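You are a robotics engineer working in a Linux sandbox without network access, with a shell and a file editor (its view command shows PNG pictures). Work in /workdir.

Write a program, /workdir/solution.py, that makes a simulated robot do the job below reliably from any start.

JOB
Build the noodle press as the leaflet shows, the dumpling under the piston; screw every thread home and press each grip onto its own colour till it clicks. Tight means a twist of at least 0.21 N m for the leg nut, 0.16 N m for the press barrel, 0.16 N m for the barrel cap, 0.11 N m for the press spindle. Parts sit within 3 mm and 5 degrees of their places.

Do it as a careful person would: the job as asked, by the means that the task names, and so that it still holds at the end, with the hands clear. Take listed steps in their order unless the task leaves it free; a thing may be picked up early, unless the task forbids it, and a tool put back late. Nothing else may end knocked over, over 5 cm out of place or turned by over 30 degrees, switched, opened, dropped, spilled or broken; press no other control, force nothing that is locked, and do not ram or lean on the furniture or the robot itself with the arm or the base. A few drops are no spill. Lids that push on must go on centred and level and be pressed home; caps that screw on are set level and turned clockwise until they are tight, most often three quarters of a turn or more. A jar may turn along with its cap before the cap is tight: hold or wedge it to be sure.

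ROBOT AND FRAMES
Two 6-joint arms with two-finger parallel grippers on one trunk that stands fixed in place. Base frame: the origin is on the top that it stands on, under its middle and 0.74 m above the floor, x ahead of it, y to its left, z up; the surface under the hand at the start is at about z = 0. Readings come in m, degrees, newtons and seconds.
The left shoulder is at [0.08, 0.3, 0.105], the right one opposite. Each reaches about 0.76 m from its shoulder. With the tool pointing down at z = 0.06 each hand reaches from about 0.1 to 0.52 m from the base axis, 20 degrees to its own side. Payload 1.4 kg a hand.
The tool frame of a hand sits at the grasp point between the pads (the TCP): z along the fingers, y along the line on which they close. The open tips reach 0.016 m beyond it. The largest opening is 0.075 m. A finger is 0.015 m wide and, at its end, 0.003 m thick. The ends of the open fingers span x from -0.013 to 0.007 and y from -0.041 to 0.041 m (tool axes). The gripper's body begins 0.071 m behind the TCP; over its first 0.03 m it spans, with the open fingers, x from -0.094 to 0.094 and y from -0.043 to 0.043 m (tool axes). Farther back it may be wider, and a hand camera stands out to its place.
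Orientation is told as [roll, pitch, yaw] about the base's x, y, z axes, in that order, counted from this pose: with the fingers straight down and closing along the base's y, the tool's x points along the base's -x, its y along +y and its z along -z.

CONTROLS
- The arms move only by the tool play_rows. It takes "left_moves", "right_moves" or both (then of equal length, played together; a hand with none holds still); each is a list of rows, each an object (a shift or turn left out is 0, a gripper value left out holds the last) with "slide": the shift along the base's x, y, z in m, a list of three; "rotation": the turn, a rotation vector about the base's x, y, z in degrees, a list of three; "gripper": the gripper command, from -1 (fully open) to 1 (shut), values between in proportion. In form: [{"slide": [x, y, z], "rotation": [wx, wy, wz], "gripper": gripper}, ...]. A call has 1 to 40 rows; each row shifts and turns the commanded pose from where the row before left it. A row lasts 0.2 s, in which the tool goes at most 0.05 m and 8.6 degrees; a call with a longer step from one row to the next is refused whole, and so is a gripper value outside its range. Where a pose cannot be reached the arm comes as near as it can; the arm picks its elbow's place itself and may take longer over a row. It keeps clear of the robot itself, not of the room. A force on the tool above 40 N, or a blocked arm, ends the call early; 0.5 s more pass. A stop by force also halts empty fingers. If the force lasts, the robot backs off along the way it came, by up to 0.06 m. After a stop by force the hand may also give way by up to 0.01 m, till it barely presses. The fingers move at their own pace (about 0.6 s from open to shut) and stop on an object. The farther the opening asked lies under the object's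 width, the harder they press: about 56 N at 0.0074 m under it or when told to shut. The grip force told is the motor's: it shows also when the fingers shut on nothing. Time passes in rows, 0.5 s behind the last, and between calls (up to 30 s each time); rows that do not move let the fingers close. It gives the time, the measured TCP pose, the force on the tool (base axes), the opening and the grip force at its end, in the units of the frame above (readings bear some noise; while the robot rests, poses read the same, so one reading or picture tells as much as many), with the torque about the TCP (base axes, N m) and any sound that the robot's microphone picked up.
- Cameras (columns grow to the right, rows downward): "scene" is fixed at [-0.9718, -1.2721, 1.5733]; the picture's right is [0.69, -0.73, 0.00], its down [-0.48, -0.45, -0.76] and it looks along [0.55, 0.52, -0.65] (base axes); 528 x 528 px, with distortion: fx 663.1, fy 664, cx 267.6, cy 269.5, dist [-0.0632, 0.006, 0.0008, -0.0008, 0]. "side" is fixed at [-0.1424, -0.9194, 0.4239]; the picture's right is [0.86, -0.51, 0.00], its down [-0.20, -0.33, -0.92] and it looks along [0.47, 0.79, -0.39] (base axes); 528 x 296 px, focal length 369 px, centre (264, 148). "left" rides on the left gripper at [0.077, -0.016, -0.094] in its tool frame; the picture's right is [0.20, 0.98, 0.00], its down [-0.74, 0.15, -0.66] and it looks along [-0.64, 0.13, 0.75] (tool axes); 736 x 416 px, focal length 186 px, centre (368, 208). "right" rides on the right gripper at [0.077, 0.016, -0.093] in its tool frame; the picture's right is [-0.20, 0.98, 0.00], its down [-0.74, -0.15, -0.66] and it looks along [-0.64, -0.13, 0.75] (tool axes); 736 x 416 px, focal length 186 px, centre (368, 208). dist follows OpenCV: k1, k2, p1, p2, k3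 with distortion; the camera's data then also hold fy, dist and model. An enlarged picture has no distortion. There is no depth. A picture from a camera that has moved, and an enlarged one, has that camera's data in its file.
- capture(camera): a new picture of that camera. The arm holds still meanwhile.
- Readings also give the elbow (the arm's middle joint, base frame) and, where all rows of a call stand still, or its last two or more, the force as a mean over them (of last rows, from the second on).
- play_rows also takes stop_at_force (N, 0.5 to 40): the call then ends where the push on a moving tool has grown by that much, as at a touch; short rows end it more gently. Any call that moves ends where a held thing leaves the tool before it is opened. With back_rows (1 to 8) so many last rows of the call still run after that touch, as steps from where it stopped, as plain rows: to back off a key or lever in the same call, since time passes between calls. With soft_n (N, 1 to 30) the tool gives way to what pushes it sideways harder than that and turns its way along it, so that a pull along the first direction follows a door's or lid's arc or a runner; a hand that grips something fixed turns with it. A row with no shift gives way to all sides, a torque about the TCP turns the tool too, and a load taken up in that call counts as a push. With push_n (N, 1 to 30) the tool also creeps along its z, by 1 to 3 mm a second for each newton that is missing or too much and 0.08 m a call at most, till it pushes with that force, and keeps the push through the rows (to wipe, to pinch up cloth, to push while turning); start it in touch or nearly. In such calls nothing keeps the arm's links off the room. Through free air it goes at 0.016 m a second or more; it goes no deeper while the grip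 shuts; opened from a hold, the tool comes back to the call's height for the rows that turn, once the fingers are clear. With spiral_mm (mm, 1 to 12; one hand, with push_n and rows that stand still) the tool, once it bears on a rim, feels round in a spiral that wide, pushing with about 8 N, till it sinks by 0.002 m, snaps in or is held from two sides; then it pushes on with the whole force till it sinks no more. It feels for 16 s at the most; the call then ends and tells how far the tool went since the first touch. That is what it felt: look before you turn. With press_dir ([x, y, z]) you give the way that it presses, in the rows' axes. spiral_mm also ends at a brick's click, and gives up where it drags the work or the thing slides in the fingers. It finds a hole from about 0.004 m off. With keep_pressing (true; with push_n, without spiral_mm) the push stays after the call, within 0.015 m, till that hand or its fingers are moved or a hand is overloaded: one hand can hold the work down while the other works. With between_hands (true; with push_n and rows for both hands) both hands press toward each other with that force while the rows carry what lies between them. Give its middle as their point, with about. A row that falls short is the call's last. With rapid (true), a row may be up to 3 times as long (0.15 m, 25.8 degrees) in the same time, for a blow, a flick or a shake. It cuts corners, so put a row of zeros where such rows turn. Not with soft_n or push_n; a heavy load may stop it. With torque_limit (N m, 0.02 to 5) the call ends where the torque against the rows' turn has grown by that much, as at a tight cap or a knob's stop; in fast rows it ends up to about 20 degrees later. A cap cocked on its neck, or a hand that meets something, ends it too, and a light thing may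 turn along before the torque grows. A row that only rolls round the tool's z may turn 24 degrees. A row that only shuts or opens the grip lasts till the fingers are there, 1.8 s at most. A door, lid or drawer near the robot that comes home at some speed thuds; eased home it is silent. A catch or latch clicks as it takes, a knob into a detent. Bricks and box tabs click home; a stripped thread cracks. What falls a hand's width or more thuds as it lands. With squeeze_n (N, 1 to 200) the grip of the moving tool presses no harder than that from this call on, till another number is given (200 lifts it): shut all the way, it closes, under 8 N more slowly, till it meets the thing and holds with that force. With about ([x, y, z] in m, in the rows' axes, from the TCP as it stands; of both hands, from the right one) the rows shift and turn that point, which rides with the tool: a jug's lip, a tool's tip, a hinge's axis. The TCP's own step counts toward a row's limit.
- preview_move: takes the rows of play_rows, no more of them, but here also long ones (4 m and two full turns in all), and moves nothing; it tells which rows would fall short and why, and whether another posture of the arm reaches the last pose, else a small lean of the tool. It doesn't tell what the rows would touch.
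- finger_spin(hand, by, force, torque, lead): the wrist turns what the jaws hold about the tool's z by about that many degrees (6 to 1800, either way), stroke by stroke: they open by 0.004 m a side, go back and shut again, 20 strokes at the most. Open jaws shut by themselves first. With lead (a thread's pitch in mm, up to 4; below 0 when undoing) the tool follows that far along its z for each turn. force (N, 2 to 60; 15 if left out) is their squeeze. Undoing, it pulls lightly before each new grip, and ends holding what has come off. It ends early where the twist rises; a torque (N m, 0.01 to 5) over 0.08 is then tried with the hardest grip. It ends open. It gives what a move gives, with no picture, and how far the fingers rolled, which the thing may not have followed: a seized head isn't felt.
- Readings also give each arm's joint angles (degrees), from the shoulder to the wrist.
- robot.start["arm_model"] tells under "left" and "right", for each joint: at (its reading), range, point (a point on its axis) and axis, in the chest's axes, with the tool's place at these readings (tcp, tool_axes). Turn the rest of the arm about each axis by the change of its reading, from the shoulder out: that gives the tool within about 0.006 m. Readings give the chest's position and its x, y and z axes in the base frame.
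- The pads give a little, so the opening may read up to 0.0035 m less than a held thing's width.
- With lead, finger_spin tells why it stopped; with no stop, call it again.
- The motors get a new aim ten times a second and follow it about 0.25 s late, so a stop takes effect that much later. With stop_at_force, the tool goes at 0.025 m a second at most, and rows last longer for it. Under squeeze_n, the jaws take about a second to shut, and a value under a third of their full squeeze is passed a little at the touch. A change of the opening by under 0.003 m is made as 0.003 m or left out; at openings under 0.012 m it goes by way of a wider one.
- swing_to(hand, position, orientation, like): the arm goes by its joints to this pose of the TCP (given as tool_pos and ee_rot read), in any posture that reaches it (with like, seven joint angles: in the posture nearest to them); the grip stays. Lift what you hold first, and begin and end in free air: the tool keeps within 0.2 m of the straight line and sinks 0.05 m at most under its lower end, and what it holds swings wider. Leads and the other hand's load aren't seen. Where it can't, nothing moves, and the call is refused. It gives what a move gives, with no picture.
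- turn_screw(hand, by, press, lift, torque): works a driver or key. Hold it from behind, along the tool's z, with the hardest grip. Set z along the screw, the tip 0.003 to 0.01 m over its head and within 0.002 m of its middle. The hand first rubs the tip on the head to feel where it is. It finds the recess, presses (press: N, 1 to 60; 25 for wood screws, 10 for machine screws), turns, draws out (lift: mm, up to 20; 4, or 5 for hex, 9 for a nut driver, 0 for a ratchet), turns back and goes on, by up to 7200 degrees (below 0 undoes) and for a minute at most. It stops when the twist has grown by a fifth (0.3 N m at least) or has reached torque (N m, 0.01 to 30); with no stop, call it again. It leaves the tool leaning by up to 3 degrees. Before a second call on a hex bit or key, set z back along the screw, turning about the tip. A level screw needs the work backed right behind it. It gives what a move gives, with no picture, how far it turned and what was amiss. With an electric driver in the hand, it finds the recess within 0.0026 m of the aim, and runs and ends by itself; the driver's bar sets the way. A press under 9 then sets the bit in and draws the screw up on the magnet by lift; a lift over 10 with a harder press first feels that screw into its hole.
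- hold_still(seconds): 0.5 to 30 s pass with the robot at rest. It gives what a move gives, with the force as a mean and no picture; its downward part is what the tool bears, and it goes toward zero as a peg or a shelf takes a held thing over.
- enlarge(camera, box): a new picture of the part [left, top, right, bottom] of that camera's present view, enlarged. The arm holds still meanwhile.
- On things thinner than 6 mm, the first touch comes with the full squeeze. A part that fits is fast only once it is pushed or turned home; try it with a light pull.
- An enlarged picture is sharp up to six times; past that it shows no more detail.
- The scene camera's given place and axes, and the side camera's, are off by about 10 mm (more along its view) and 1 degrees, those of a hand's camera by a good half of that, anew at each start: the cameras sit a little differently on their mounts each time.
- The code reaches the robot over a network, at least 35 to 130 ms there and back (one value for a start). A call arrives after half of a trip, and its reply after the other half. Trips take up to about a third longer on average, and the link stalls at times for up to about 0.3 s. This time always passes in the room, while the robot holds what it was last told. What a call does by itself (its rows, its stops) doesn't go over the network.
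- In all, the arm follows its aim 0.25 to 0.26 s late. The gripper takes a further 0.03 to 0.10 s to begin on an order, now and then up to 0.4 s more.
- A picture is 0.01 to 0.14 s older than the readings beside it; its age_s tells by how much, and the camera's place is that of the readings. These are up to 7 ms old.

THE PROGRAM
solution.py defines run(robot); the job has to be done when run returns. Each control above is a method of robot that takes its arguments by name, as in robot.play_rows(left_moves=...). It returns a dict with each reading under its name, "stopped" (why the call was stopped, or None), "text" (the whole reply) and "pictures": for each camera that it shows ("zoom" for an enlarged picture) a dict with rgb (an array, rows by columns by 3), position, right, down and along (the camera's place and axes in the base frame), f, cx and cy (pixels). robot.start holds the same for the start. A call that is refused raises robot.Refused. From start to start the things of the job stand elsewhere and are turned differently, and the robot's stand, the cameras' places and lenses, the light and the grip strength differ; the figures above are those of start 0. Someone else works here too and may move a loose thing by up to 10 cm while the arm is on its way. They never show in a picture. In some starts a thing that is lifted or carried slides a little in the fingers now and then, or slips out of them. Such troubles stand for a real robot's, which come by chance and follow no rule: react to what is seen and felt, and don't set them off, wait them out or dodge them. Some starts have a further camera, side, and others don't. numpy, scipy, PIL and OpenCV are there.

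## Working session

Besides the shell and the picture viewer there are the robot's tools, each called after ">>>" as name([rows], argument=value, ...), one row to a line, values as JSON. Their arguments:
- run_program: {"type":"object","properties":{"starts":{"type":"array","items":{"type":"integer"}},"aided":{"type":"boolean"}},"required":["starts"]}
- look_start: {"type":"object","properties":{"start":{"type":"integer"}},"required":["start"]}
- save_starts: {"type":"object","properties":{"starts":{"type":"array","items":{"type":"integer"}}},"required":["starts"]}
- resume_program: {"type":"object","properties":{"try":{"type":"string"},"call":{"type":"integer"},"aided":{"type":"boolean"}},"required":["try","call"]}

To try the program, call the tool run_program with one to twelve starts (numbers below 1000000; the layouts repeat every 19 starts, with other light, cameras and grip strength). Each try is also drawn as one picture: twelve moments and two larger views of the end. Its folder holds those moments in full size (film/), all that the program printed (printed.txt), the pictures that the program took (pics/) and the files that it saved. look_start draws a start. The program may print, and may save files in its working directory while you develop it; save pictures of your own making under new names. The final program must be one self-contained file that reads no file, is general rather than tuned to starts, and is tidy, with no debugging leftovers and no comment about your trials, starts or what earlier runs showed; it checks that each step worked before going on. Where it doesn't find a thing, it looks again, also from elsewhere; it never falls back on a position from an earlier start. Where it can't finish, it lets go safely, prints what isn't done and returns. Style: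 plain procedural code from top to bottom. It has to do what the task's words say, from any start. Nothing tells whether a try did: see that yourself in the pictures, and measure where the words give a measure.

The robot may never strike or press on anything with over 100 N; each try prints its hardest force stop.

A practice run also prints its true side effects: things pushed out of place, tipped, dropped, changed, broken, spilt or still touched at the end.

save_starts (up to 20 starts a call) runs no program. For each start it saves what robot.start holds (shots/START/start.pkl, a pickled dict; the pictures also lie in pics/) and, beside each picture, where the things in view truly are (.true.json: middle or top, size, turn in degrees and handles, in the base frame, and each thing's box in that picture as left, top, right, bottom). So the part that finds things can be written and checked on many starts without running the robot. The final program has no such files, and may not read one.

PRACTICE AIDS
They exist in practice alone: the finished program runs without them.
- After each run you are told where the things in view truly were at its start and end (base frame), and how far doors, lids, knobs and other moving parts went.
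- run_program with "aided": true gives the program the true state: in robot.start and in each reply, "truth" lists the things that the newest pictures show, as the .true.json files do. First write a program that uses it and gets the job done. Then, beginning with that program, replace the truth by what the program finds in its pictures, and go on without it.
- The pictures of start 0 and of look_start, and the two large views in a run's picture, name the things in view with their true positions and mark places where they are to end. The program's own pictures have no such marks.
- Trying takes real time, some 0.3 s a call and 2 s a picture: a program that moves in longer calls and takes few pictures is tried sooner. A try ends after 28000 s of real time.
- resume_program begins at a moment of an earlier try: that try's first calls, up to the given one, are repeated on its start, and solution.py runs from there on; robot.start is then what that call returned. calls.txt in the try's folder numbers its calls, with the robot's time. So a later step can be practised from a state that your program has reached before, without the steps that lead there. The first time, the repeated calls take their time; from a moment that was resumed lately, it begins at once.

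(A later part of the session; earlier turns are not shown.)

```bash
cd /workdir && cat src/p4_sight.py && sed -n 1,140p src/p7_handling.py
```

```text
# ---------------------------------------------------------------- fitting parts to pictures

EDGE_WAYS = 8


def hues(rgb):
    """For each pixel: how much redder than green, greener than blue and how bright it is."""
    red, green, blue = np.moveaxis(np.log(cv2.GaussianBlur(rgb, (0, 0), 0.8).astype(np.float32) + 6), -1, 0)
    return np.dstack([red - green, green - blue, (red + green + blue) / 3])


def colour_masks(rgb, table):
    warm, yellow, bright = np.moveaxis(hues(rgb) - table, -1, 0)
    red, green = (warm > 0.35) & (yellow < 0.08), warm < -0.3
    brown = (warm > 0.3) & (yellow < 1.3 * warm) & ~red
    brass = (yellow > 0.4) & ~brown & ~green
    strong = red | green | brown | brass
    dark = (bright < -0.7) & (yellow < 0) & ~strong
    return {"red": red, "green": green, "brown": brown, "brass": brass, "dark": dark, "warm": red | brown | brass,
            "pale": ((yellow < -0.08) | dark | (bright > 0.3)) & ~strong, "shiny": red | brown | brass | (bright < -1.2),
            "white": yellow < 0.035}


def edge_maps(edges, angle):
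    """For each direction, the distance from every pixel to an edge that runs so."""
    running_so = [edges & (np.cos(2 * (angle - way)) > 0.7) for way in np.arange(EDGE_WAYS) * np.pi / EDGE_WAYS]
    return np.minimum([cv2.distanceTransform((~one).astype(np.uint8), cv2.DIST_L2, 3) for one in running_so], 99)


def prepare(side, shot):
    """A picture with its colours and edges."""
    image = cv2.GaussianBlur(np.log(shot["rgb"].astype(np.float32) + 25), (0, 0), 0.8)
    dx, dy = (cv2.Sobel(image, cv2.CV_32F, *order, scale=1 / 8) for order in ((1, 0), (0, 1)))
    xx, xy, yy = ((a * b).mean(axis=2) for a, b in ((dx, dx), (dx, dy), (dy, dy)))
    strength, angle = np.sqrt(xx + yy), 0.5 * np.arctan2(2 * xy, xx - yy)
    faint = max(0.012, 2.5 * np.median(strength))
    gradient = [(1000 * strength * f(angle)).astype(np.int16) for f in (np.cos, np.sin)]
    edges = cv2.Canny(*gradient, 1000 * faint, 1500 * faint, L2gradient=True) > 0
    return {"side": side, "rgb": shot["rgb"], "image": image, "faint": faint, "edges": edges, "angle": angle,
            "distances": edge_maps(edges, angle), "masks": colour_masks(shot["rgb"], arms[side]["table"]),
            "f": shot["f"], "centre": np.array([shot["cx"], shot["cy"]]) - 0.5, "size": np.array(image.shape[1::-1])}


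def pixels_of(picture, seen):
    """Where points given in the camera's frame show."""
    return picture["f"] * seen[..., :2] / np.maximum(seen[..., 2:], 1e-3) + picture["centre"]


def inside(picture, pixels, border=3):
    return ((pixels > border) & (pixels < picture["size"] - 1 - border)).all(axis=-1)


def hidden_by_robot(eye, points):
    hidden = np.zeros(len(points), bool)
    for arm in SIDES:
        balls = arm_balls(arm, arms[arm]["joints"], arms[arm]["gap"])[2 * len(FINGER_BALLS):]
        hidden |= behind_balls(balls[length(balls[:, :3] - eye) > balls[:, 3] + 0.03], eye, points)
        for mirror in (1, -1):
            into = pose([0, -arms[arm]["gap"] / 2, 0]) @ np.diag([1, mirror, 1, 1]) @ inverse(where(arm))
            start = apply(into, eye)
            hidden |= behind_solid(FINGER, start, apply(into, points) - start, 0.995, 1.0 * MM)
    return hidden


def hidden_by_parts(eye, points, skip=()):
    hidden = np.zeros(len(points), bool)
    for name, model in parts.items():
        frame = where(name)
        ball = np.r_[apply(frame, model["middle"]), model["radius"]]
        behind = behind_balls(ball[None], eye, eye + 9 * (points - eye)) & ~hidden
        if name not in skip and behind.any():
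            hidden[behind] = behind_part(model, apply(inverse(frame), eye), apply(inverse(frame), points[behind]))
    return hidden


def soft_edges(samples, pixels):
    """Of the dumpling's edges only its outline and its flat ends show."""
    sides = ConvexHull(pixels).equations
    outermost = (pixels @ sides[:, :2].T + sides[:, 2]).max(axis=1) > -0.005 * np.ptp(pixels, axis=0).max()
    return outermost | (np.abs(samples[:, 2] - 18 * MM) > 17.9 * MM)


def squashed(name, samples):
    """The dumpling's edge samples as the fingers flatten it, if they hold it."""
    if belief["parent"][name] not in SIDES:
        return samples
    closing = belief["value"][name][1, :3]
    lost = 1 - min((arms[belief["parent"][name]]["gap"] + MM) / 0.042, 1)
    return samples - lost * np.outer((samples[:, :3] - parts[name]["middle"]) @ closing, np.r_[closing, 0, 0, 0])


def visible_edges(name, picture):
    frame, camera = where(name), where(picture["side"] + " camera")
    samples, numbers = outline(parts[name], apply(inverse(frame), camera[:3, 3]))
    points = apply(frame, samples[:, :3])
    pixels = pixels_of(picture, apply(inverse(camera), points))
    shown = inside(picture, pixels)
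    if name == "dumpling" and shown.any():
        shown &= soft_edges(samples, pixels)
        samples = squashed(name, samples)
    if shown.any():
        shown[shown] = ~(hidden_by_robot(camera[:3, 3], apply(frame, samples[shown, :3]))
                         | hidden_by_parts(camera[:3, 3], points[shown]))
    return samples[shown], np.unique(numbers[shown], return_inverse=True)[1]


def project_edges(picture, frame, samples):
    """The samples' pixels, normals, spacing, pixels a metre, and how they move along the normals with the pose."""
    seen, steps = apply(frame, samples[:, :3]), samples[:, 3:] @ frame[:3, :3].T
    slants, scale = seen[:, :2] / seen[:, 2:], picture["f"] / seen[:, 2]
    steps = (steps[:, :2] - slants * steps[:, 2:]) * scale[:, None]
    spacing = length(steps) + 1e-9
    normals = np.c_[-steps[:, 1], steps[:, 0]] / spacing[:, None]
    pushes = (np.c_[normals, -(normals * slants).sum(axis=1)] * scale[:, None]) @ frame[:3, :3]
    return pixels_of(picture, seen), normals, spacing, scale, np.c_[pushes, np.cross(samples[:, :3], pushes)]


def spots_of(picture, pixels):
    spots = np.clip(np.round(pixels).astype(int), 0, picture["size"] - 1)
    return spots[..., 1], spots[..., 0]


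def colour_distances(picture, name):
    """How far each pixel lies off the part's colour; pale steel mirrors the room, so any colour may be its own."""
    colour = shape_of(name)["colour"]
    if colour == "pale" and name != "dumpling":
        return np.zeros(picture["size"][::-1], np.float32)
    mask = picture["masks"][{"green": "green", "dark": "pale", "brass": "shiny", "pale": "white"}.get(colour, "warm")]
    return np.clip(cv2.distanceTransform((~mask).astype(np.uint8), cv2.DIST_L2, 3) - 2, 0, 99)


def edge_distances(picture, pixels, normals, off_colour):
    ways = np.round(np.arctan2(normals[:, 1], normals[:, 0]) * EDGE_WAYS / np.pi).astype(int) % EDGE_WAYS
    spots = spots_of(picture, pixels)
    return np.where(inside(picture, pixels, 0), picture["distances"][(ways, *spots)] + off_colour[spots], 99)


def nearest_edges(picture, pixels, normals, width):
    """The offset along each normal to the likeliest edge, and that edge's strength."""
    offsets = np.arange(-int(2.5 * width) - 3, int(2.5 * width) + 4)
    profiles = 0
    for aside in (-1.2, 0, 1.2):
        spots = (pixels + aside * normals[:, ::-1] * [1, -1])[:, None] + offsets[:, None] * normals[:, None]
        profiles = profiles + cv2.remap(picture["image"], spots.astype(np.float32), None, cv2.INTER_LINEAR,
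                                        borderMode=cv2.BORDER_REPLICATE) / 3
    slopes = np.sqrt((((profiles[:, 2:] - profiles[:, :-2]) / 2) ** 2).mean(axis=2))
    before, peak, after = slopes[:, :-2], slopes[:, 1:-1], slopes[:, 2:]
    real = (peak >= before) & (peak > after) & (peak > 0.7 * picture["faint"])
    scores = real * np.minimum(peak, 0.08) ** 0.7 * np.exp(-0.5 * (offsets[2:-2] / width) ** 2)
    best = np.arange(len(pixels)), scores.argmax(axis=1)
    shift = 0.5 * (before - after)[best] / np.minimum((before - 2 * peak + after)[best], -1e-9)
    return offsets[2:-2][best[1]] + np.clip(shift, -0.5, 0.5), (peak * real)[best]


def search_edges(picture, frame, samples, root, off_colour):
    """The pose, as a multiple of its spread, that lays most samples on edges."""
    samples = samples[::1 + len(samples) // 160]
    _, normals, spacing, scale, moves = project_edges(picture, frame, samples)
    weights = np.minimum(spacing, 6) / np.minimum(spacing, 6).sum()
    finest = max(1.0, 0.15 * MM * scale.mean())
    best, width = np.zeros(6), 1.5 * np.eye(6)
    for _ in range(12):
        reach = np.sqrt(weights @ length(moves @ root @ width) ** 2)
        if reach < finest:
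            break
        tries = best + np.vstack([np.zeros(6), chance.normal(size=(500, 6))]) @ width.T
        pixels = pixels_of(picture, apply(frame @ nudge(tries @ root.T), samples[:, :3]))
        near = max(finest, reach / 6)
        scores = 1 / (1 + (edge_distances(picture, pixels, normals, off_colour) / near) ** 2) @ weights
        scores -= 0.5 * (off_colour[spots_of(picture, pixels)] > near) @ weights + 0.004 * length(tries) ** 2
        elite = tries[np.argsort(-scores)[:20]]
        best = elite[0]
        width = np.linalg.cholesky(0.7 * np.cov(elite.T) + 0.08 * width @ width.T)
    return best


def fit(name, picture):
    """Fits a part's edges to the picture within its present doubt; None where too little of it shows."""
    camera = picture["side"] + " camera"
    samples, numbers = visible_edges(name, picture)
    if len(samples) < 20:
        return None
    frame, rows = inverse(where(camera)) @ where(name), relative_sensitivity(name, camera)
    if np.minimum(project_edges(picture, frame, samples)[2], 6).sum() < 50:
        return None
    blur, grain = np.array((0.4, 0.45) if name == "dumpling" else (0.05, 0.17)) * MM
    blur += 0.1 * length(frame[:3, 3]) / picture["f"]
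    floor = np.repeat([blur, blur / parts[name]["radius"]], 3)
    depth = np.r_[inverse(frame)[:3, 3] - parts[name]["middle"], 0, 0, 0] * 0.25 * MM / parts[name]["girth"]
    root = np.linalg.cholesky(rows @ belief["cover"] @ rows.T + np.diag(floor**2) + np.outer(depth, depth))
    off_colour = colour_distances(picture, name)
    found = np.r_[search_edges(picture, frame, samples, root, off_colour), np.zeros(numbers.max() + 1)]
    for width in (3.0, 2.2, 1.7, 1.3, 1.3):
        pixels, normals, spacing, scale, moves = project_edges(picture, frame @ nudge(root @ found[:6]), samples)
        near = max(1.0, grain * scale.mean())
        offsets, strengths = nearest_edges(picture, pixels, normals, width * near)
        strengths *= off_colour[spots_of(picture, pixels + offsets[:, None] * normals)] < near
        biases = np.eye(numbers.max() + 1)[numbers] * (0.15 * MM * scale + 0.1)[:, None]
        misses = offsets - biases @ found[6:]
        shown = np.minimum(spacing, 6) * inside(picture, pixels)
        weights = shown / 6 * np.minimum(strengths / 0.05, 1) / (1 + (misses / (0.5 * width * near)) ** 2) ** 2
        design = np.c_[moves @ root, biases]
        weighted = design.T * weights / (0.6 * near) ** 2
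        cover = np.linalg.inv(weighted @ design + np.eye(len(found)))
        found = cover @ weighted @ (misses + design @ found)
    match = shown @ ((strengths > picture["faint"]) & (np.abs(offsets) < 1.2 * near)) / (shown.sum() + 1e-9)
    match **= 1.5 if name == "dumpling" else 1
    return {"match": match, "surprise": length(found[:6]), "extent": shown.sum(), "change": root @ found[:6],
            "update": (rows, root, found[:6], cover[:6, :6])}


def best_fit(name, picture, tries=3):
    return max(filter(None, (fit(name, picture) for _ in range(tries))), key=lambda result: result["match"], default=None)


def fit_loosely(name, picture, deviations, turns=(np.eye(4),) * 3):
    """A fit that allows for the part, or the whole press, having shifted; "start" tells the belief that it needs."""
    value, cover, results = belief["value"][name], belief["cover"], []
    for turned_so in turns:
        belief["value"][name], belief["cover"] = turned_so @ value, cover.copy()
        loosen(name, deviations)
        if name in rig["done"] and parts[name]["radius"] > 0.03:
            loosen("base", spread(2.5, 0, 0, 1))
        result = fit(name, picture)
        results += [result | {"start": (belief["value"][name], belief["cover"])}] if result else []
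    belief["value"][name], belief["cover"] = value, cover
    return max(results, key=lambda result: result["match"], default=None)


def shifts_of(name):
    """How a part may have moved unseen on what holds it, each with the match under which that is suspected."""
    holder, angles = belief["parent"][name], np.linspace(-36, 36, 6) * DEG
    shifts = [(0.6, spread(2, 2, 2, 2) if holder else spread(3, 0.3, 0.3, 1.5))]
    if holder in SIDES:
        slid = np.array([4 * MM, 0.5 * MM, 4 * MM, 1 * DEG, 6 * DEG, 1 * DEG])
        shifts.append((0.8, slid, pose(PAD) @ spin(1, angles) @ pose(-PAD)))
    if holder is None and name in rig["last seen"]:
        shifts.append((0.65, spread(4, 4, 6, 4)))
    if holder == "cap":
        shifts.append((0.5, spread(0.5, 0.5, 0.5, 6), spin(2, 1.3 * angles)))
    return shifts


def sunken(name, change):
    """Whether that change would put a part deeper into what it goes on than it can be."""
    seats = [height for part, holder, height in STEPS if part == name and holder == belief["parent"][name]]
    return any((belief["value"][name] @ nudge(change))[2, 3] < (height - 4) * MM for height in seats)


def track(name, picture):
    """Corrects the belief by one part in one picture and tells how well it matched; None if it doesn't show."""
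    unsure = deviations_of(name, picture["side"] + " camera")[:3].max() > 2 * MM
    result = best_fit(name, picture, 4 if unsure else 1)
    if result is None:
        return None
    for suspect, *shift in shifts_of(name):
        if (result["match"] < suspect or result["surprise"] > 4.5) and result["extent"] > 150:
            loose = fit_loosely(name, picture, *shift)
            needed = result["match"] + (0.12 if result["surprise"] < 4.5 else -0.03)
            if loose and loose["match"] > max(needed, 0.5) and loose["extent"] > 0.7 * result["extent"]:
                result, (belief["value"][name], belief["cover"]) = loose, loose["start"]
    if name == "base":
        rig["base astray"] = result["match"] < 0.2 and result["extent"] > 300
    if result["surprise"] > 5.5 and result["match"] > 0.7 and result["extent"] > 300 and not sunken(name, result["change"]):
        doubt(name, np.abs(result["change"]) / 2)
        result = best_fit(name, picture) or result
    if result["surprise"] > 5.5 or sunken(name, result["change"]):
        return min(result["match"], 0.29)
    if result["match"] > (0.4 if result["extent"] > 200 else 0.6):
        absorb(*result["update"])
    return result["match"]


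def track_all(picture, first=()):
    """Tracks the named parts, then the others from the largest in the picture down."""
    eye = where(picture["side"] + " camera")[:3, 3]
    others = [name for name in parts if parts[name]["edges"] and name not in first]
    others.sort(key=lambda name: (name in ("leaflet", "rack"), length(middle_of(name) - eye) / parts[name]["radius"]))
    return {name: track(name, picture) for name in [*first, *others]}


# ---------------------------------------------------------------- taking and setting down

OPENING = 14 * MM
SEEN = 0.45
BULK = hand_balls(0.02)[::2]
GRASPS = {  # pads' place (x, y) and heights on the part, width, directions, side tilt, dislike
    "dish": [((0, 48.5), (19,), 4, (0,), -33, 0)],
    "leg": [((0, 0), (52, 60), 14, (0,), 0, 0)],
    "plate": [((0, 0), (18.5, 21), 62, range(0, 120, 15), 0, 0), ((0, 52), (9, 11), 26, (90, 270), 0, 1)],
    "nut": [((0, 0), (10.5, 12), 27, (0,), 0, 0)],
    "die": [((0, 0), (15, 17), 54, (0,), 0, 0)],
    "barrel": [((0, 0), (36, 48, 62, 72), 55, (0,), 0, 0)],
    "dumpling": [((0, 0), (22, 28.5), 42, (0,), 0, -0.3)],
    "piston": [((0, 0), (25, 27), 16, (0,), 0, 0)],
    "cap": [((0, 0), (22, 24), 31, (0,), 0, 0), ((0, 0), (10,), 62, (0,), 0, 0.3)],
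    "spindle": [((0, 0), (56,), 16, (0, 180), 0, 0)],
}
GIRTHS = {  # the heights and widths at which a part that is tipped over can be held from any side
    "leg": ((52, 14), (62, 14), (34, 14), (12, 14), (86, 8)), "nut": ((9, 27), (6, 27)), "die": ((7.5, 54),),
    "barrel": ((48, 55), (64, 55), (32, 55)), "dumpling": ((18, 42),), "piston": ((5, 48), (22, 16)),
    "cap": ((6.5, 62), (20, 31)), "spindle": ((28, 12), (14, 12), (42, 12)),
    "red grip": ((17, 20.6), (10, 20.6)), "green grip": ((17, 20.6), (10, 20.6))}
LENGTHS = {"nut": 14, "red grip": 28, "green grip": 28}


def grasps_of(entries):
    """The tool's poses in the part's frame, the widths between the pads, and how little each is liked."""
    tools, widths, dislikes = [], [], []
    tilts = np.arange(-30, 80, 7.5)
    for place, heights, width, yaws, side_tilt, dislike in entries:
        for rank, height in enumerate(heights):
            for yaw in yaws:
                tools.append(pose(np.array([*place, height]) * MM) @ spin(2, yaw * DEG) @ spin(0, side_tilt * DEG)
                             @ spin(1, -tilts * DEG) @ DOWNWARD @ pose(-PAD))
                widths.append(np.full(len(tilts), width * MM))
                dislikes.append(dislike + 0.3 * rank + np.abs(tilts) / 60)
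    return np.concatenate(tools), np.concatenate(widths), np.concatenate(dislikes)


def grasps_all_round(name):
    """The same for a part that is tipped over."""
    tools, widths, dislikes = [], [], []
    tilts = np.arange(-180, 180, 7.5)
    for shy in (0, 2.5, 5):
        hand = raised(shy * MM) @ DOWNWARD @ pose(-PAD)
        for rank, (height, width) in enumerate(GIRTHS[kind_of(name)]):
            for yaw in (90, 270) if name == "spindle" else (0,):
                tools.append(raised(height * MM) @ spin(2, yaw * DEG) @ spin(1, -tilts * DEG) @ hand)
                widths.append(np.full(len(tilts), width * MM))
                dislikes.append(0.2 * rank + shy / 8 + np.abs(tilts - 60) / 120)
        if kind_of(name) in LENGTHS:
            tools.append(raised(LENGTHS[kind_of(name)] / 2 * MM) @ spin(0, np.array([90, -90]) * DEG) @ hand)
            widths.append(np.full(2, LENGTHS[kind_of(name)] * MM))
            dislikes.append(np.full(2, 0.6 + shy / 8))
    return np.concatenate(tools), np.concatenate(widths), np.concatenate(dislikes)


def likenesses(name):
    """The turns that leave a part as it was."""
    turns = spin(2, np.arange(0, 360, 360 / (shape_of(name)["repeats"] or 24)) * DEG)
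    return np.concatenate([turns, turns @ raised(36 * MM) @ DOWNWARD]) if name == "dumpling" else turns


def height_over_table(tools, balls):
    return (tools[..., 2, :3] @ balls[:, :3].T + tools[..., 2, 3:] - balls[:, 3]).min(axis=-1)


def strain(side, tools):
    """How awkward tool poses are for an arm; infinite where it can't take them."""
    joints = joints_for(side, tools, roughly=True)
    room, reach = joint_room(joints), length(tools[..., :2, 3] - ROOT[side][:2])
    cost = np.exp(-np.maximum(room, 0) / (8 * DEG)) + 0.25 * joints[..., 5] ** 2 + 0.8 * joints[..., 4] ** 2
    cost += (np.maximum(np.abs(joints[..., 2] - 7 * DEG) - 45 * DEG, 0) / (20 * DEG)) ** 2
    cost += (np.maximum(reach - 0.35, 0) / 0.12) ** 2
    return np.where((room > 1.5 * DEG) & (height_over_table(tools, BULK) > -3 * MM), cost, np.inf)


def drawn_back(tools, distance):
    return tools @ raised(-distance)


def back_off_distance(name, grasp):
    """How far the open hand has to go back along its fingers to be clear of the part."""
    return np.clip(0.028 - apply(inverse(grasp), parts[name]["corners"])[:, 2].min(), 0.035, 0.07)


def path_cost(side, tools):
    """The strain of the worst of the poses along the first axis."""
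    return strain(side, tools).max(axis=0)


def open_gap(width):
    return np.clip(width + OPENING, 24 * MM, WIDEST)


def release_gap(name, width):
    """The barrel leaves the fingers little room to open."""
    return min(width + (4.5 if name in ("dumpling", "piston") else 11) * MM, WIDEST)


def lift_of(name):
    return 0.04 if belief["parent"][name] else 0.025


def pick_poses(name, tools):
    return np.array([tools, drawn_back(tools, 0.025), drawn_back(tools, 0.05), raised(lift_of(name)) @ tools])


def place_poses(tools, frames, rise, sweep):
    """The tool where it sets a part down, as it then draws back or turns the part, and where it came from."""
    after = [frames @ spin(2, -share * sweep) @ inverse(frames) @ tools if sweep else drawn_back(tools, 0.04 * share)
             for share in (0.5, 1)]
    return np.array([tools, *after, raised(rise) @ tools])


def screening(side, paths):
    """What each path (the poses along the first axis) costs because the spindle's other pin blocks the camera's view."""
    if "spindle" not in rig["done"]:
        return 0.0
    sight = apply(paths, np.linspace(belief["value"][side + " camera"][:3, 3], 2 * PAD, 15)[:10])
    pins = apply(where("spindle"), [(x * MM, 0, 0.075) for x in PIN_X.values()])
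    return 1.5 * (length(sight[..., None, :] - pins) < 0.022).any(axis=(0, 2, 3))


def crowding(side, paths, gap, skip=()):
    """What each path costs for lack of room; infinite where the arm would touch."""
    room = clearance(side, joints_for(side, paths), gap, skip=[OTHER[side], *skip])
    cost = np.exp(-room.min(axis=0) / (1.5 * MM)) + np.exp(-room[-1] / (8 * MM)) + screening(side, paths)
    return np.where(room.min(axis=0) > 0.7 * MM, cost, np.inf)


def plan_move(name, goals, rise, sweep=0.0, sides=SIDES):
    """The cheapest arm and grasp, as a tool pose in the part's frame, that takes the part to one of the goals."""
    upright = lean(where(name) @ likenesses(name)).min() < 25 * DEG and lean(goals).min() < 25 * DEG
    all_round = kind_of(name) in GIRTHS and not (upright and kind_of(name) in GRASPS)
    grasps, widths, dislikes = grasps_all_round(name) if all_round else grasps_of(GRASPS[kind_of(name)])
    dislikes += rig["unrest"] * chance.random(len(dislikes))
    turned_grasps = likenesses(name)[None] @ grasps[:, None]
```

```bash
cd /workdir && cat dev/harness.py dev/traced.py dev/full.py dev/exp_drag.py dev/build.py dev/tr.sh
```

```text
import sys, time, pickle, traceback, os
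from dbg import *
import eng
H={'n':0,'log':[],'truth':{},'t0':time.time(),'verbose':False,'last':None}
_order=eng.order
def order(control,**kw):
    t=time.time()
    H['n']+=1
    try: r=_order(control,**kw)
    except Trouble as e: print('   [%d] TROUBLE in order: %s'%(H['n'],e)); raise
    H['wait']=H.get('wait',0)+time.time()-t
    if r.get('truth'): H['truth']=r['truth']
    d={k:v for k,v in r.items() if k not in('pictures',)}
    d['pictures']={c:{a:b for a,b in p.items() if a!='rgb'} for c,p in r.get('pictures',{}).items()}
    H['log'].append((H['n'],control,kw,d))
    if 'left_tool_pos' in r: H['last']=r
    extra=[l for l in r.get('text','').split('\n') if l and not l.startswith(('left_','right_','chest','t:','left joints','right joints','truth','stops so far','hardest press'))] if control not in('capture','enlarge','preview_move') else []
    if extra: print('   [%d] %s'%(H['n'],' | '.join(extra)[:200]))
    return r
eng.order=order
def state(): return dict(belief=belief,parts=list(parts),arms=arms,rig={k:v for k,v in rig.items() if k!='robot'},n=H['n'])
def checkpoint(label):
    pickle.dump(state(),open('ck_%d.pkl'%H['n'],'wb'))
    print('== [%d] %s  sim %.0f real %.0f (waiting %.0f)'%(H['n'],label,H['last']['t'] if H['last'] else 0,time.time()-H['t0'],H.get('wait',0)))
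def restore(run,n,robot=None):
    import glob
    s=pickle.load(open(glob.glob(f'/workdir/runs/{run}*/ck_{n}.pkl')[0],'rb'))
    belief.update(s['belief']); parts.clear(); parts.update({k:SHAPES[kind_of(k)] for k in s['parts']})
    for k in SIDES: arms[k].clear(); arms[k].update(s['arms'][k])
    rig.update(s['rig']); rig['robot']=robot; H['n']=s['n']
    rig.setdefault('table span',np.array([-.33,.33])); rig.setdefault('last seen',{}); rig.setdefault('last rest',{}); rig.setdefault('base astray',False); rig.setdefault('unrest',0); rig.setdefault('unseen',[]); rig['done']={k:belief['value'][k] for k in rig.get('done',[])}; rig.setdefault('mat',np.zeros((0,3)))
    if robot is not None and 'told' not in arms['left']: note_reading(robot.start); [start_afresh(s) for s in SIDES]
    if robot is not None: note_reading(robot.start); H['last']=robot.start; H['truth']=robot.start.get('truth',[])
    if 'mount 1' not in parts:
        add_part("pole", pose(-ROOT["left"]), FIXED, "left root")
        for number, side in enumerate(SIDES, 1): add_part(f"mount {number}", raised(-ROOT[side][2]), FIXED, side + " root")
def dump(): pickle.dump(H['log'],open('log.pkl','wb'))
def gauge(tr):
    """world <- truth transform from matched parts"""
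    A=[];B=[]
    for n in('base','dish','plate','barrel','cap','spindle','die','piston'):
        if n in parts and n in tr: A.append(tr[n][:2,3]); B.append(where(n)[:2,3])
    A=np.array(A);B=np.array(B)
    k=length(A-B-(A-B)[0])<.04; A=A[k];B=B[k]
    a=A-A.mean(0);b=B-B.mean(0); ang=np.arctan2((a[:,0]*b[:,1]-a[:,1]*b[:,0]).sum(),(a*b).sum()+1e-9)
    return pose([*B.mean(0),0])@spin(2,ang)@pose([*-A.mean(0),0])
def compare(truth):
    tr=truth_poses(truth); G=gauge(tr); print('  gauge',mmdeg(twist_of(G))[[0,1,5]],end=' '); errs=[]
    for n,T in tr.items():
        c=[m for m in parts if kind_of(m)==kind_of(n)]; T=G@T
        if not c: continue
        ax=SHAPES[kind_of(n)]['middle']*[0,0,1]; mid=apply(T,ax); m=min(c,key=lambda m:length(apply(where(m),ax)-mid)); d=(apply(where(m),ax)-mid)/MM
        if length(d)>4: print('OFF',n,d.round(0),end='; ')
        else: errs.append(length(d))
    print('median %.1f'%np.median(errs),'missing:',[n for n in LOOSE_PARTS+('leaflet','spindle') if n not in parts])
def guard(work):
    def run(robot):
        try: work(robot)
        except Exception: traceback.print_exc(file=sys.stdout)
        finally: checkpoint('end'); dump()
    return run
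def save(pic,name,**kw): cv2.imwrite(name+'.png',overlay(pic,**kw)[:,:,::-1])
PICS=[]
_track_all=eng.track_all
def track_all(picture,first=()):
    r=_track_all(picture,first)
    if H.get('show'):
        open('matches.txt','a').write('[%d] '%H['n']+' '.join('%s %.2f'%(k,v) for k,v in r.items() if v is not None)+'\n')
        st=state(); st['belief']=belief|{'cover':belief['cover'].astype(np.float32)}
        pickle.dump((st,{'rgb':cv2.imencode('.jpg',picture['rgb'],[cv2.IMWRITE_JPEG_QUALITY,97])[1],'f':picture['f'],'cx':picture['centre'][0]+.5,'cy':picture['centre'][1]+.5},picture['side']),open('s%04d.pkl'%H['n'],'wb'))
    return r
eng.track_all=track_all
def tell(label,side,name=None,frame=None):
    r=H['last']
    print('[%d] t%.0f %s'%(H['n'],r['t'],label),'F',np.round(r.get(side+'_mean force',r[side+'_wrist_force']),1),'T',np.round(r[side+'_ft_torque'],2),'gap %.1f/%.0fN'%(r[side+'_finger_gap']/MM,r[side+'_finger_force']),'' if name is None else mmdeg(miss_of(name,frame)).round(1))
def truth_of(word):
    return [(t['centre'],t['yaw'],t['tilt'],t['foot_top_z']) for t in H['truth'] if word in t['name']]

def snapshot(path):
    s,shot,side=pickle.load(open(path,'rb'))
    if shot['rgb'].ndim<3: shot['rgb']=cv2.imdecode(shot['rgb'],1); s['belief']['cover']=s['belief']['cover'].astype(float)+1e-11*np.eye(len(s['belief']['cover']))
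    belief.update(s['belief']); parts.clear(); parts.update({k:SHAPES[kind_of(k)] for k in s['parts']})
    for k in SIDES: arms[k].clear(); arms[k].update(s['arms'][k])
    rig.update(s['rig']); rig.setdefault('unseen',[]); return prepare(side,shot)
from harness import *
import builtins
def near_truth(name):
    if name not in parts: return []
    return [(t[0][:2],t[1],t[2],t[3][0]) for t in truth_of(kind_of(name).split()[0] if 'grip' in name else kind_of(name)) if length(t[0]-middle_of(name))<.035][:1]
def wrap(fn,before=None,after=None):
    f=getattr(eng,fn)
    def g(*a,**k):
        x=before(*a,**k) if before else None
        r=f(*a,**k)
        if after: after(r,x,*a,**k)
        return r
    setattr(eng,fn,g)
def now(): return '[%d t%.0f]'%(H['n'],H['last']['t'])
def F(side): r=H['last']; return 'F%s T%.2f g%.1f'%(np.round(r[side+'_wrist_force']).astype(int),r[side+'_ft_torque'][2],r[side+'_finger_gap']/MM)
def rel(name,holder,seat): return mmdeg(miss_of(name,where(holder)@seat)).round(1)[:5] if name in parts else None
wrap('take',lambda name,plan: print(now(),'take',name,plan['side'],'cost %.2f placing %.2f tilt %.0f'%(plan['cost'],plan['placing'],lean(plan['grasp']@DOWNWARD)/DEG),where(name)[:3,3].round(3)))
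wrap('set_down',lambda side,name,frames: print(now(),'set down',name))
wrap('look_at_fit',lambda side,name,holder,seat: rel(name,holder,seat),lambda r,x,side,name,holder,seat: print('  ',now(),'fit',x,rel(name,holder,seat),F(side),near_truth(name)))
wrap('enter',None,lambda r,x,side,name,holder,seat: print('  ',now(),'entered' if r else 'NOT ENTERED',rel(name,holder,seat),F(side)))
wrap('wind',None,lambda r,x,side,name,angle,pace,*a,**o: print('  ',now(),'wind %.0f/%.0f tilt %.0f z%.1f'%(r[0]/DEG,angle/DEG,lean(where(side)@DOWNWARD)/DEG,where(name)[2,3]/MM),F(side),near_truth(name)))
wrap('height_in_thread',None,lambda r,x,side,name,holder,seat: print('  ',now(),'height %.1f'%(r/MM)))
wrap('find',lambda name,*a: print(now(),'find',name),lambda r,x,name,*a: print(now(),'found',name,where(name)[:3,3].round(3),'lean %.0f'%(lean(where(name))/DEG),near_truth(name)))
def _done(r,x,work,name,holder,height):
    print(now(),'DONE' if r else 'FAILED',name,'REMOVED' if work is eng.remove else '',near_truth(name)); checkpoint(name)
wrap('persist',None,_done)
def do(*names):
    for step in STEPS:
        if step[0] in names: assert eng.persist(eng.install,*step)
_ins=eng.inspect
def _inspect(side,*names,**k):
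    r=_ins(side,*names,**k)
    if names[-1]=='dumpling' and len(names)==2 and belief['parent']['dumpling']=='barrel': print('  ',now(),'dumpling match %.2f'%r[1],(belief['value']['dumpling'][:3,3]/MM).round(1))
    return r
eng.inspect=_inspect
def _askew(r,x,*a):
    t={t['name']:t for t in H['truth']}; d=[v for k,v in t.items() if 'dumpling' in k]; b=[v for k,v in t.items() if k=='press barrel']
    print(now(),'ASKEW' if r else 'lies true',(belief['value']['dumpling'][:2,3]/MM).round(1),'truth',(np.subtract(d[0]['centre'],b[0]['centre'])/MM).round(1) if d and b else None,d[0]['tilt'] if d else None)
wrap('lies_askew',None,_askew)
wrap('lower',None,lambda r,x,side,name,frame: print('  ',now(),'lowered',mmdeg(miss_of(name,frame)).round(1)[:5],F(side),near_truth(name)))
def _stock(r,x):
    compare(H['truth']) if H['truth'] else None; checkpoint('stock')
wrap('take_stock',None,_stock)
_fl=eng.fit_loosely
def _loose(name,picture,dev,*a):
    r=_fl(name,picture,dev,*a)
    if r and abs(dev[0]-.0025)<1e-6: print('  ',now(),'way round',name,'%.2f'%r['match'])
    return r
eng.fit_loosely=_loose
_tk=eng.track
def _track(name,picture):
    v=belief['value'][name]; r=_tk(name,picture)
    if belief['parent'][name] in SIDES:
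        d=twist_of(inverse(v)@belief['value'][name])
        if length(d[3:5])>5*DEG or length(d[:3])>4*MM: print('  ',now(),'SLID',name,'%.2f'%r,mmdeg(d).round(1))
    return r
eng.track=_track
def whole(robot):
    H['last']=robot.start; H['truth']=robot.start.get('truth',[]); H['show']=1
    eng.run(robot)

wrap('look_from_elsewhere',None,lambda r,x,side,name: print('  ',now(),'looked from elsewhere',name,'%.2f'%r,near_truth(name)))

_lr=eng.likely_rests
def _likely(name,picture,spots):
    g=_lr(name,picture,spots)
    st=state(); st['belief']=belief|{'cover':belief['cover'].astype(np.float32)}; st['comb']=(name,spots,H['truth'])
    pickle.dump((st,{'rgb':cv2.imencode('.jpg',picture['rgb'],[cv2.IMWRITE_JPEG_QUALITY,97])[1],'f':picture['f'],'cx':picture['centre'][0]+.5,'cy':picture['centre'][1]+.5},picture['side']),open('c%04d.pkl'%H['n'],'wb'))
    if g[0][0]>.45: print('  ',now(),'comb',['%.2f'%a for a,b in g],g[0][1][:3,3].round(3))
    return g
eng.likely_rests=_likely
def all_truth(name): return [(t[0][:2],t[2],t[3][0]) for t in truth_of(kind_of(name).split()[0] if 'grip' in name else kind_of(name))]
wrap('comb',lambda name,*a: print('  ',now(),'combing; truth',all_truth(name)))
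def stress(names,seed=0,sigma=.05):
    rng=np.random.default_rng(seed); left=set(names); _hover=eng.hover
    def hover(side,name,goals,rise,sweep=0.):
        if name in left and rise!=.02:
            left.discard(name); way=reachable_goals(side,name,goals,rise,sweep)[0]
            for _ in range(20):
                if travel(side,joints_for(side,pose([*rng.normal(size=2)*sigma,rise+rng.uniform(.0,.03)])@tool_for(name,goals[way]))): break
            print(now(),'DROP',name,'at',where(name)[:3,3].round(3),'base',where('base')[:2,3].round(3))
            lose(name); set_gap(side,arms[side]['gap']+.01); raise Trouble('dropped')
        return _hover(side,name,goals,rise,sweep)
    eng.hover=hover

def yaws(): return [t['yaw'] for w in ('press spindle','barrel cap','press barrel','press base') for t in H['truth'] if t['name']==w]
wrap('tighten',lambda side,name,*a: print('  ',now(),'tighten',name,yaws()),lambda r,x,side,name,*a: print('  ',now(),'tightened',r,'twist %.2f'%twist_on(side,name),F(side),yaws()))
wrap('come_to_pinch',None,lambda r,x,name: print('  ',now(),'pinch',name,r[0],yaws(),near_truth(name)))
wrap('wind',None,lambda r,x,side,name,angle,*a,**o: print('  ',now(),'nip %.1f twist %.2f'%(r[0]/DEG,twist_on(side,name)),F(side),yaws()) if name=='spindle' and abs(angle)<4*DEG else 0)

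def _print(*a,**k):
    e=sys.exc_info()[1]
    if e is not None and not isinstance(e,Trouble): traceback.print_exc(file=sys.stdout)
    builtins.print(*a,**k)
eng.print=_print

def stress2(names,seed=0,low=.15,high=.9):
    rng=np.random.default_rng(seed); left=H['left']=set(names); _hover=eng.hover
    def hover(side,name,goals,rise,sweep=0.):
        if name in left and rise!=.02:
            left.discard(name); way=reachable_goals(side,name,goals,rise,sweep)[0]
            corners=next(ways_to(side,joints_for(side,raised(rise)@tool_for(name,goals[way]))))
            path=np.vstack([joint_line(a,b)[1:] for a,b in zip(corners,corners[1:])]); u=rng.uniform(low,high)
            path=path[:max(3,int(u*len(path)))]; rows=rows_through(tell_motors(side,path),.75)
            gap=arms[side]['gap']; rows[-1].update(grip_row(gap+.012)); rows+=[{'slide':[0,0,0]}]*2
            frame=where(name); attach(name,None); lr=rig['last rest'].get(name)
            for k in range(0,len(rows),40): eng.order('play_rows',**{side+'_moves':rows[k:k+40]})
            believe(name,where(side)@inverse(true_chain(side,corners[0])[6])@frame,FIXED); start_afresh(side)
            print(now(),'DROP',name,'u %.2f at'%u,where(name)[:3,3].round(3),'base',where('base')[:2,3].round(3))
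            lose(name); rig['last rest'][name]=lr; set_gap(side,0); raise Trouble('dropped')
        return _hover(side,name,goals,rise,sweep)
    eng.hover=hover
def skip_screwing(*kinds):
    f=eng.screw_home
    eng.screw_home=lambda side,name,holder,seat: eng.withdraw(side) if kind_of(name) in kinds else f(side,name,holder,seat)
wrap('plan_rescue',None,lambda r,x,name: print(now(),'RESCUE',name,r['side'],'%.1f'%r['cost']) or r.update(placing=0))
def go_on():
    f=eng.persist
    eng.persist=lambda w,name,holder,h: f(w,name,holder,h) or kind_of(name) in ('nut','die','dumpling','piston','dish')
def traced_run(robot):
    import contextlib
    with open('trace.txt','w',buffering=1) as f, contextlib.redirect_stdout(f):
        guard(whole)(robot)
    L=open('trace.txt').read().split('\n')
    keep=[l[:130] for l in L if l and not l.startswith((' ','==','[')) and 'dropped' not in l or 'FAILED' in l]
    print('\n'.join(keep[-25:]))
def _hf(side):
    z=[where(side)[2,3]]; f=eng.slide_to
    def s(*a,**k):
        r=f(*a,**k); z.append(where(side)[2,3]); return r
    eng.slide_to=s
    try: r=_holds(side)
    finally: eng.slide_to=f
    print('  ',now(),'pull',r,(np.diff(z)/MM).round(1),F(side),truth_of('press base')); return r
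_holds=eng.holds_fast if hasattr(eng,'holds_fast') else None; eng.holds_fast=_hf
import sys; sys.path.insert(0,'/workdir/dev')
from traced import *
import contextlib
def run(robot):
    eng.ATTEMPTS=6
    with open('trace.txt','w',buffering=1) as f, contextlib.redirect_stdout(f):
        guard(whole)(robot)
    L=open('trace.txt').read().split('\n')
    keep=[l[:130] for l in L if l and not l.startswith((' ','==','[')) or 'FAILED' in l or 'SLID' in l]
    print('\n'.join(keep[-25:]))
import sys; sys.path.insert(0,'/workdir/dev')
from traced import *
import contextlib
def run(robot):
    eng.ATTEMPTS=7
    rng=np.random.default_rng(int(robot.start['left_tool_pos'][2]*1e4))
    left=set([rng.choice(['leg 2','plate','nut 2']),rng.choice(['barrel','piston','spindle']),rng.choice(['red grip','green grip'])])
    _in=eng.install
    def install(name,holder,seats):
        if name in left:
            left.discard(name); [park(s) for s in SIDES]
            a=rng.uniform(0,6.3); d=rng.uniform(.01,.05); y=rng.uniform(-40,40)
            belief['value']['base']=belief['value']['base']@pose([d*np.cos(a),d*np.sin(a),0])@spin(2,y*DEG)
            raise Trouble('FAKE DRAG %.0f mm %.0f deg'%(d/MM,y))
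        return _in(name,holder,seats)
    eng.install=install
    wrap('find_press',None,lambda r,x: print(now(),'press at',where('base')[:2,3].round(3),round(heading(where('base'))/DEG),truth_of('press base')))
    with open('trace.txt','w',buffering=1) as f, contextlib.redirect_stdout(f):
        guard(whole)(robot)
    L=open('trace.txt').read().split('\n')
    keep=[l[:130] for l in L if l and not l.startswith((' ','==','[')) or 'FAILED' in l or 'ASKEW' in l or 'lies true' in l]
    print('\n'.join(keep[-20:]))
import glob, sys
src=''.join(open(f).read() for f in sorted(glob.glob('/workdir/src/p*.py')))
open('/workdir/dev/eng.py','w').write(src)
if 'final' in sys.argv: open('/workdir/solution.py','w').write(src)
print(src.count('\n'),'lines')
#!/bin/bash
# compact trace: tr.sh RUN [width]
grep -v "wind\|height\|^==\|entered\|stopped in row.*torque\| fit \|lowered" /workdir/runs/$1/trace.txt | cut -c1-${2:-150}
echo fits: $(awk '/ take /{if(n)printf "%s:%d ",nm,n; n=0; nm=$4$5} / fit /{n++} END{printf "%s:%d\n",nm,n}' /workdir/runs/$1/trace.txt)
grep "^==" /workdir/runs/$1/trace.txt | tail -1
```

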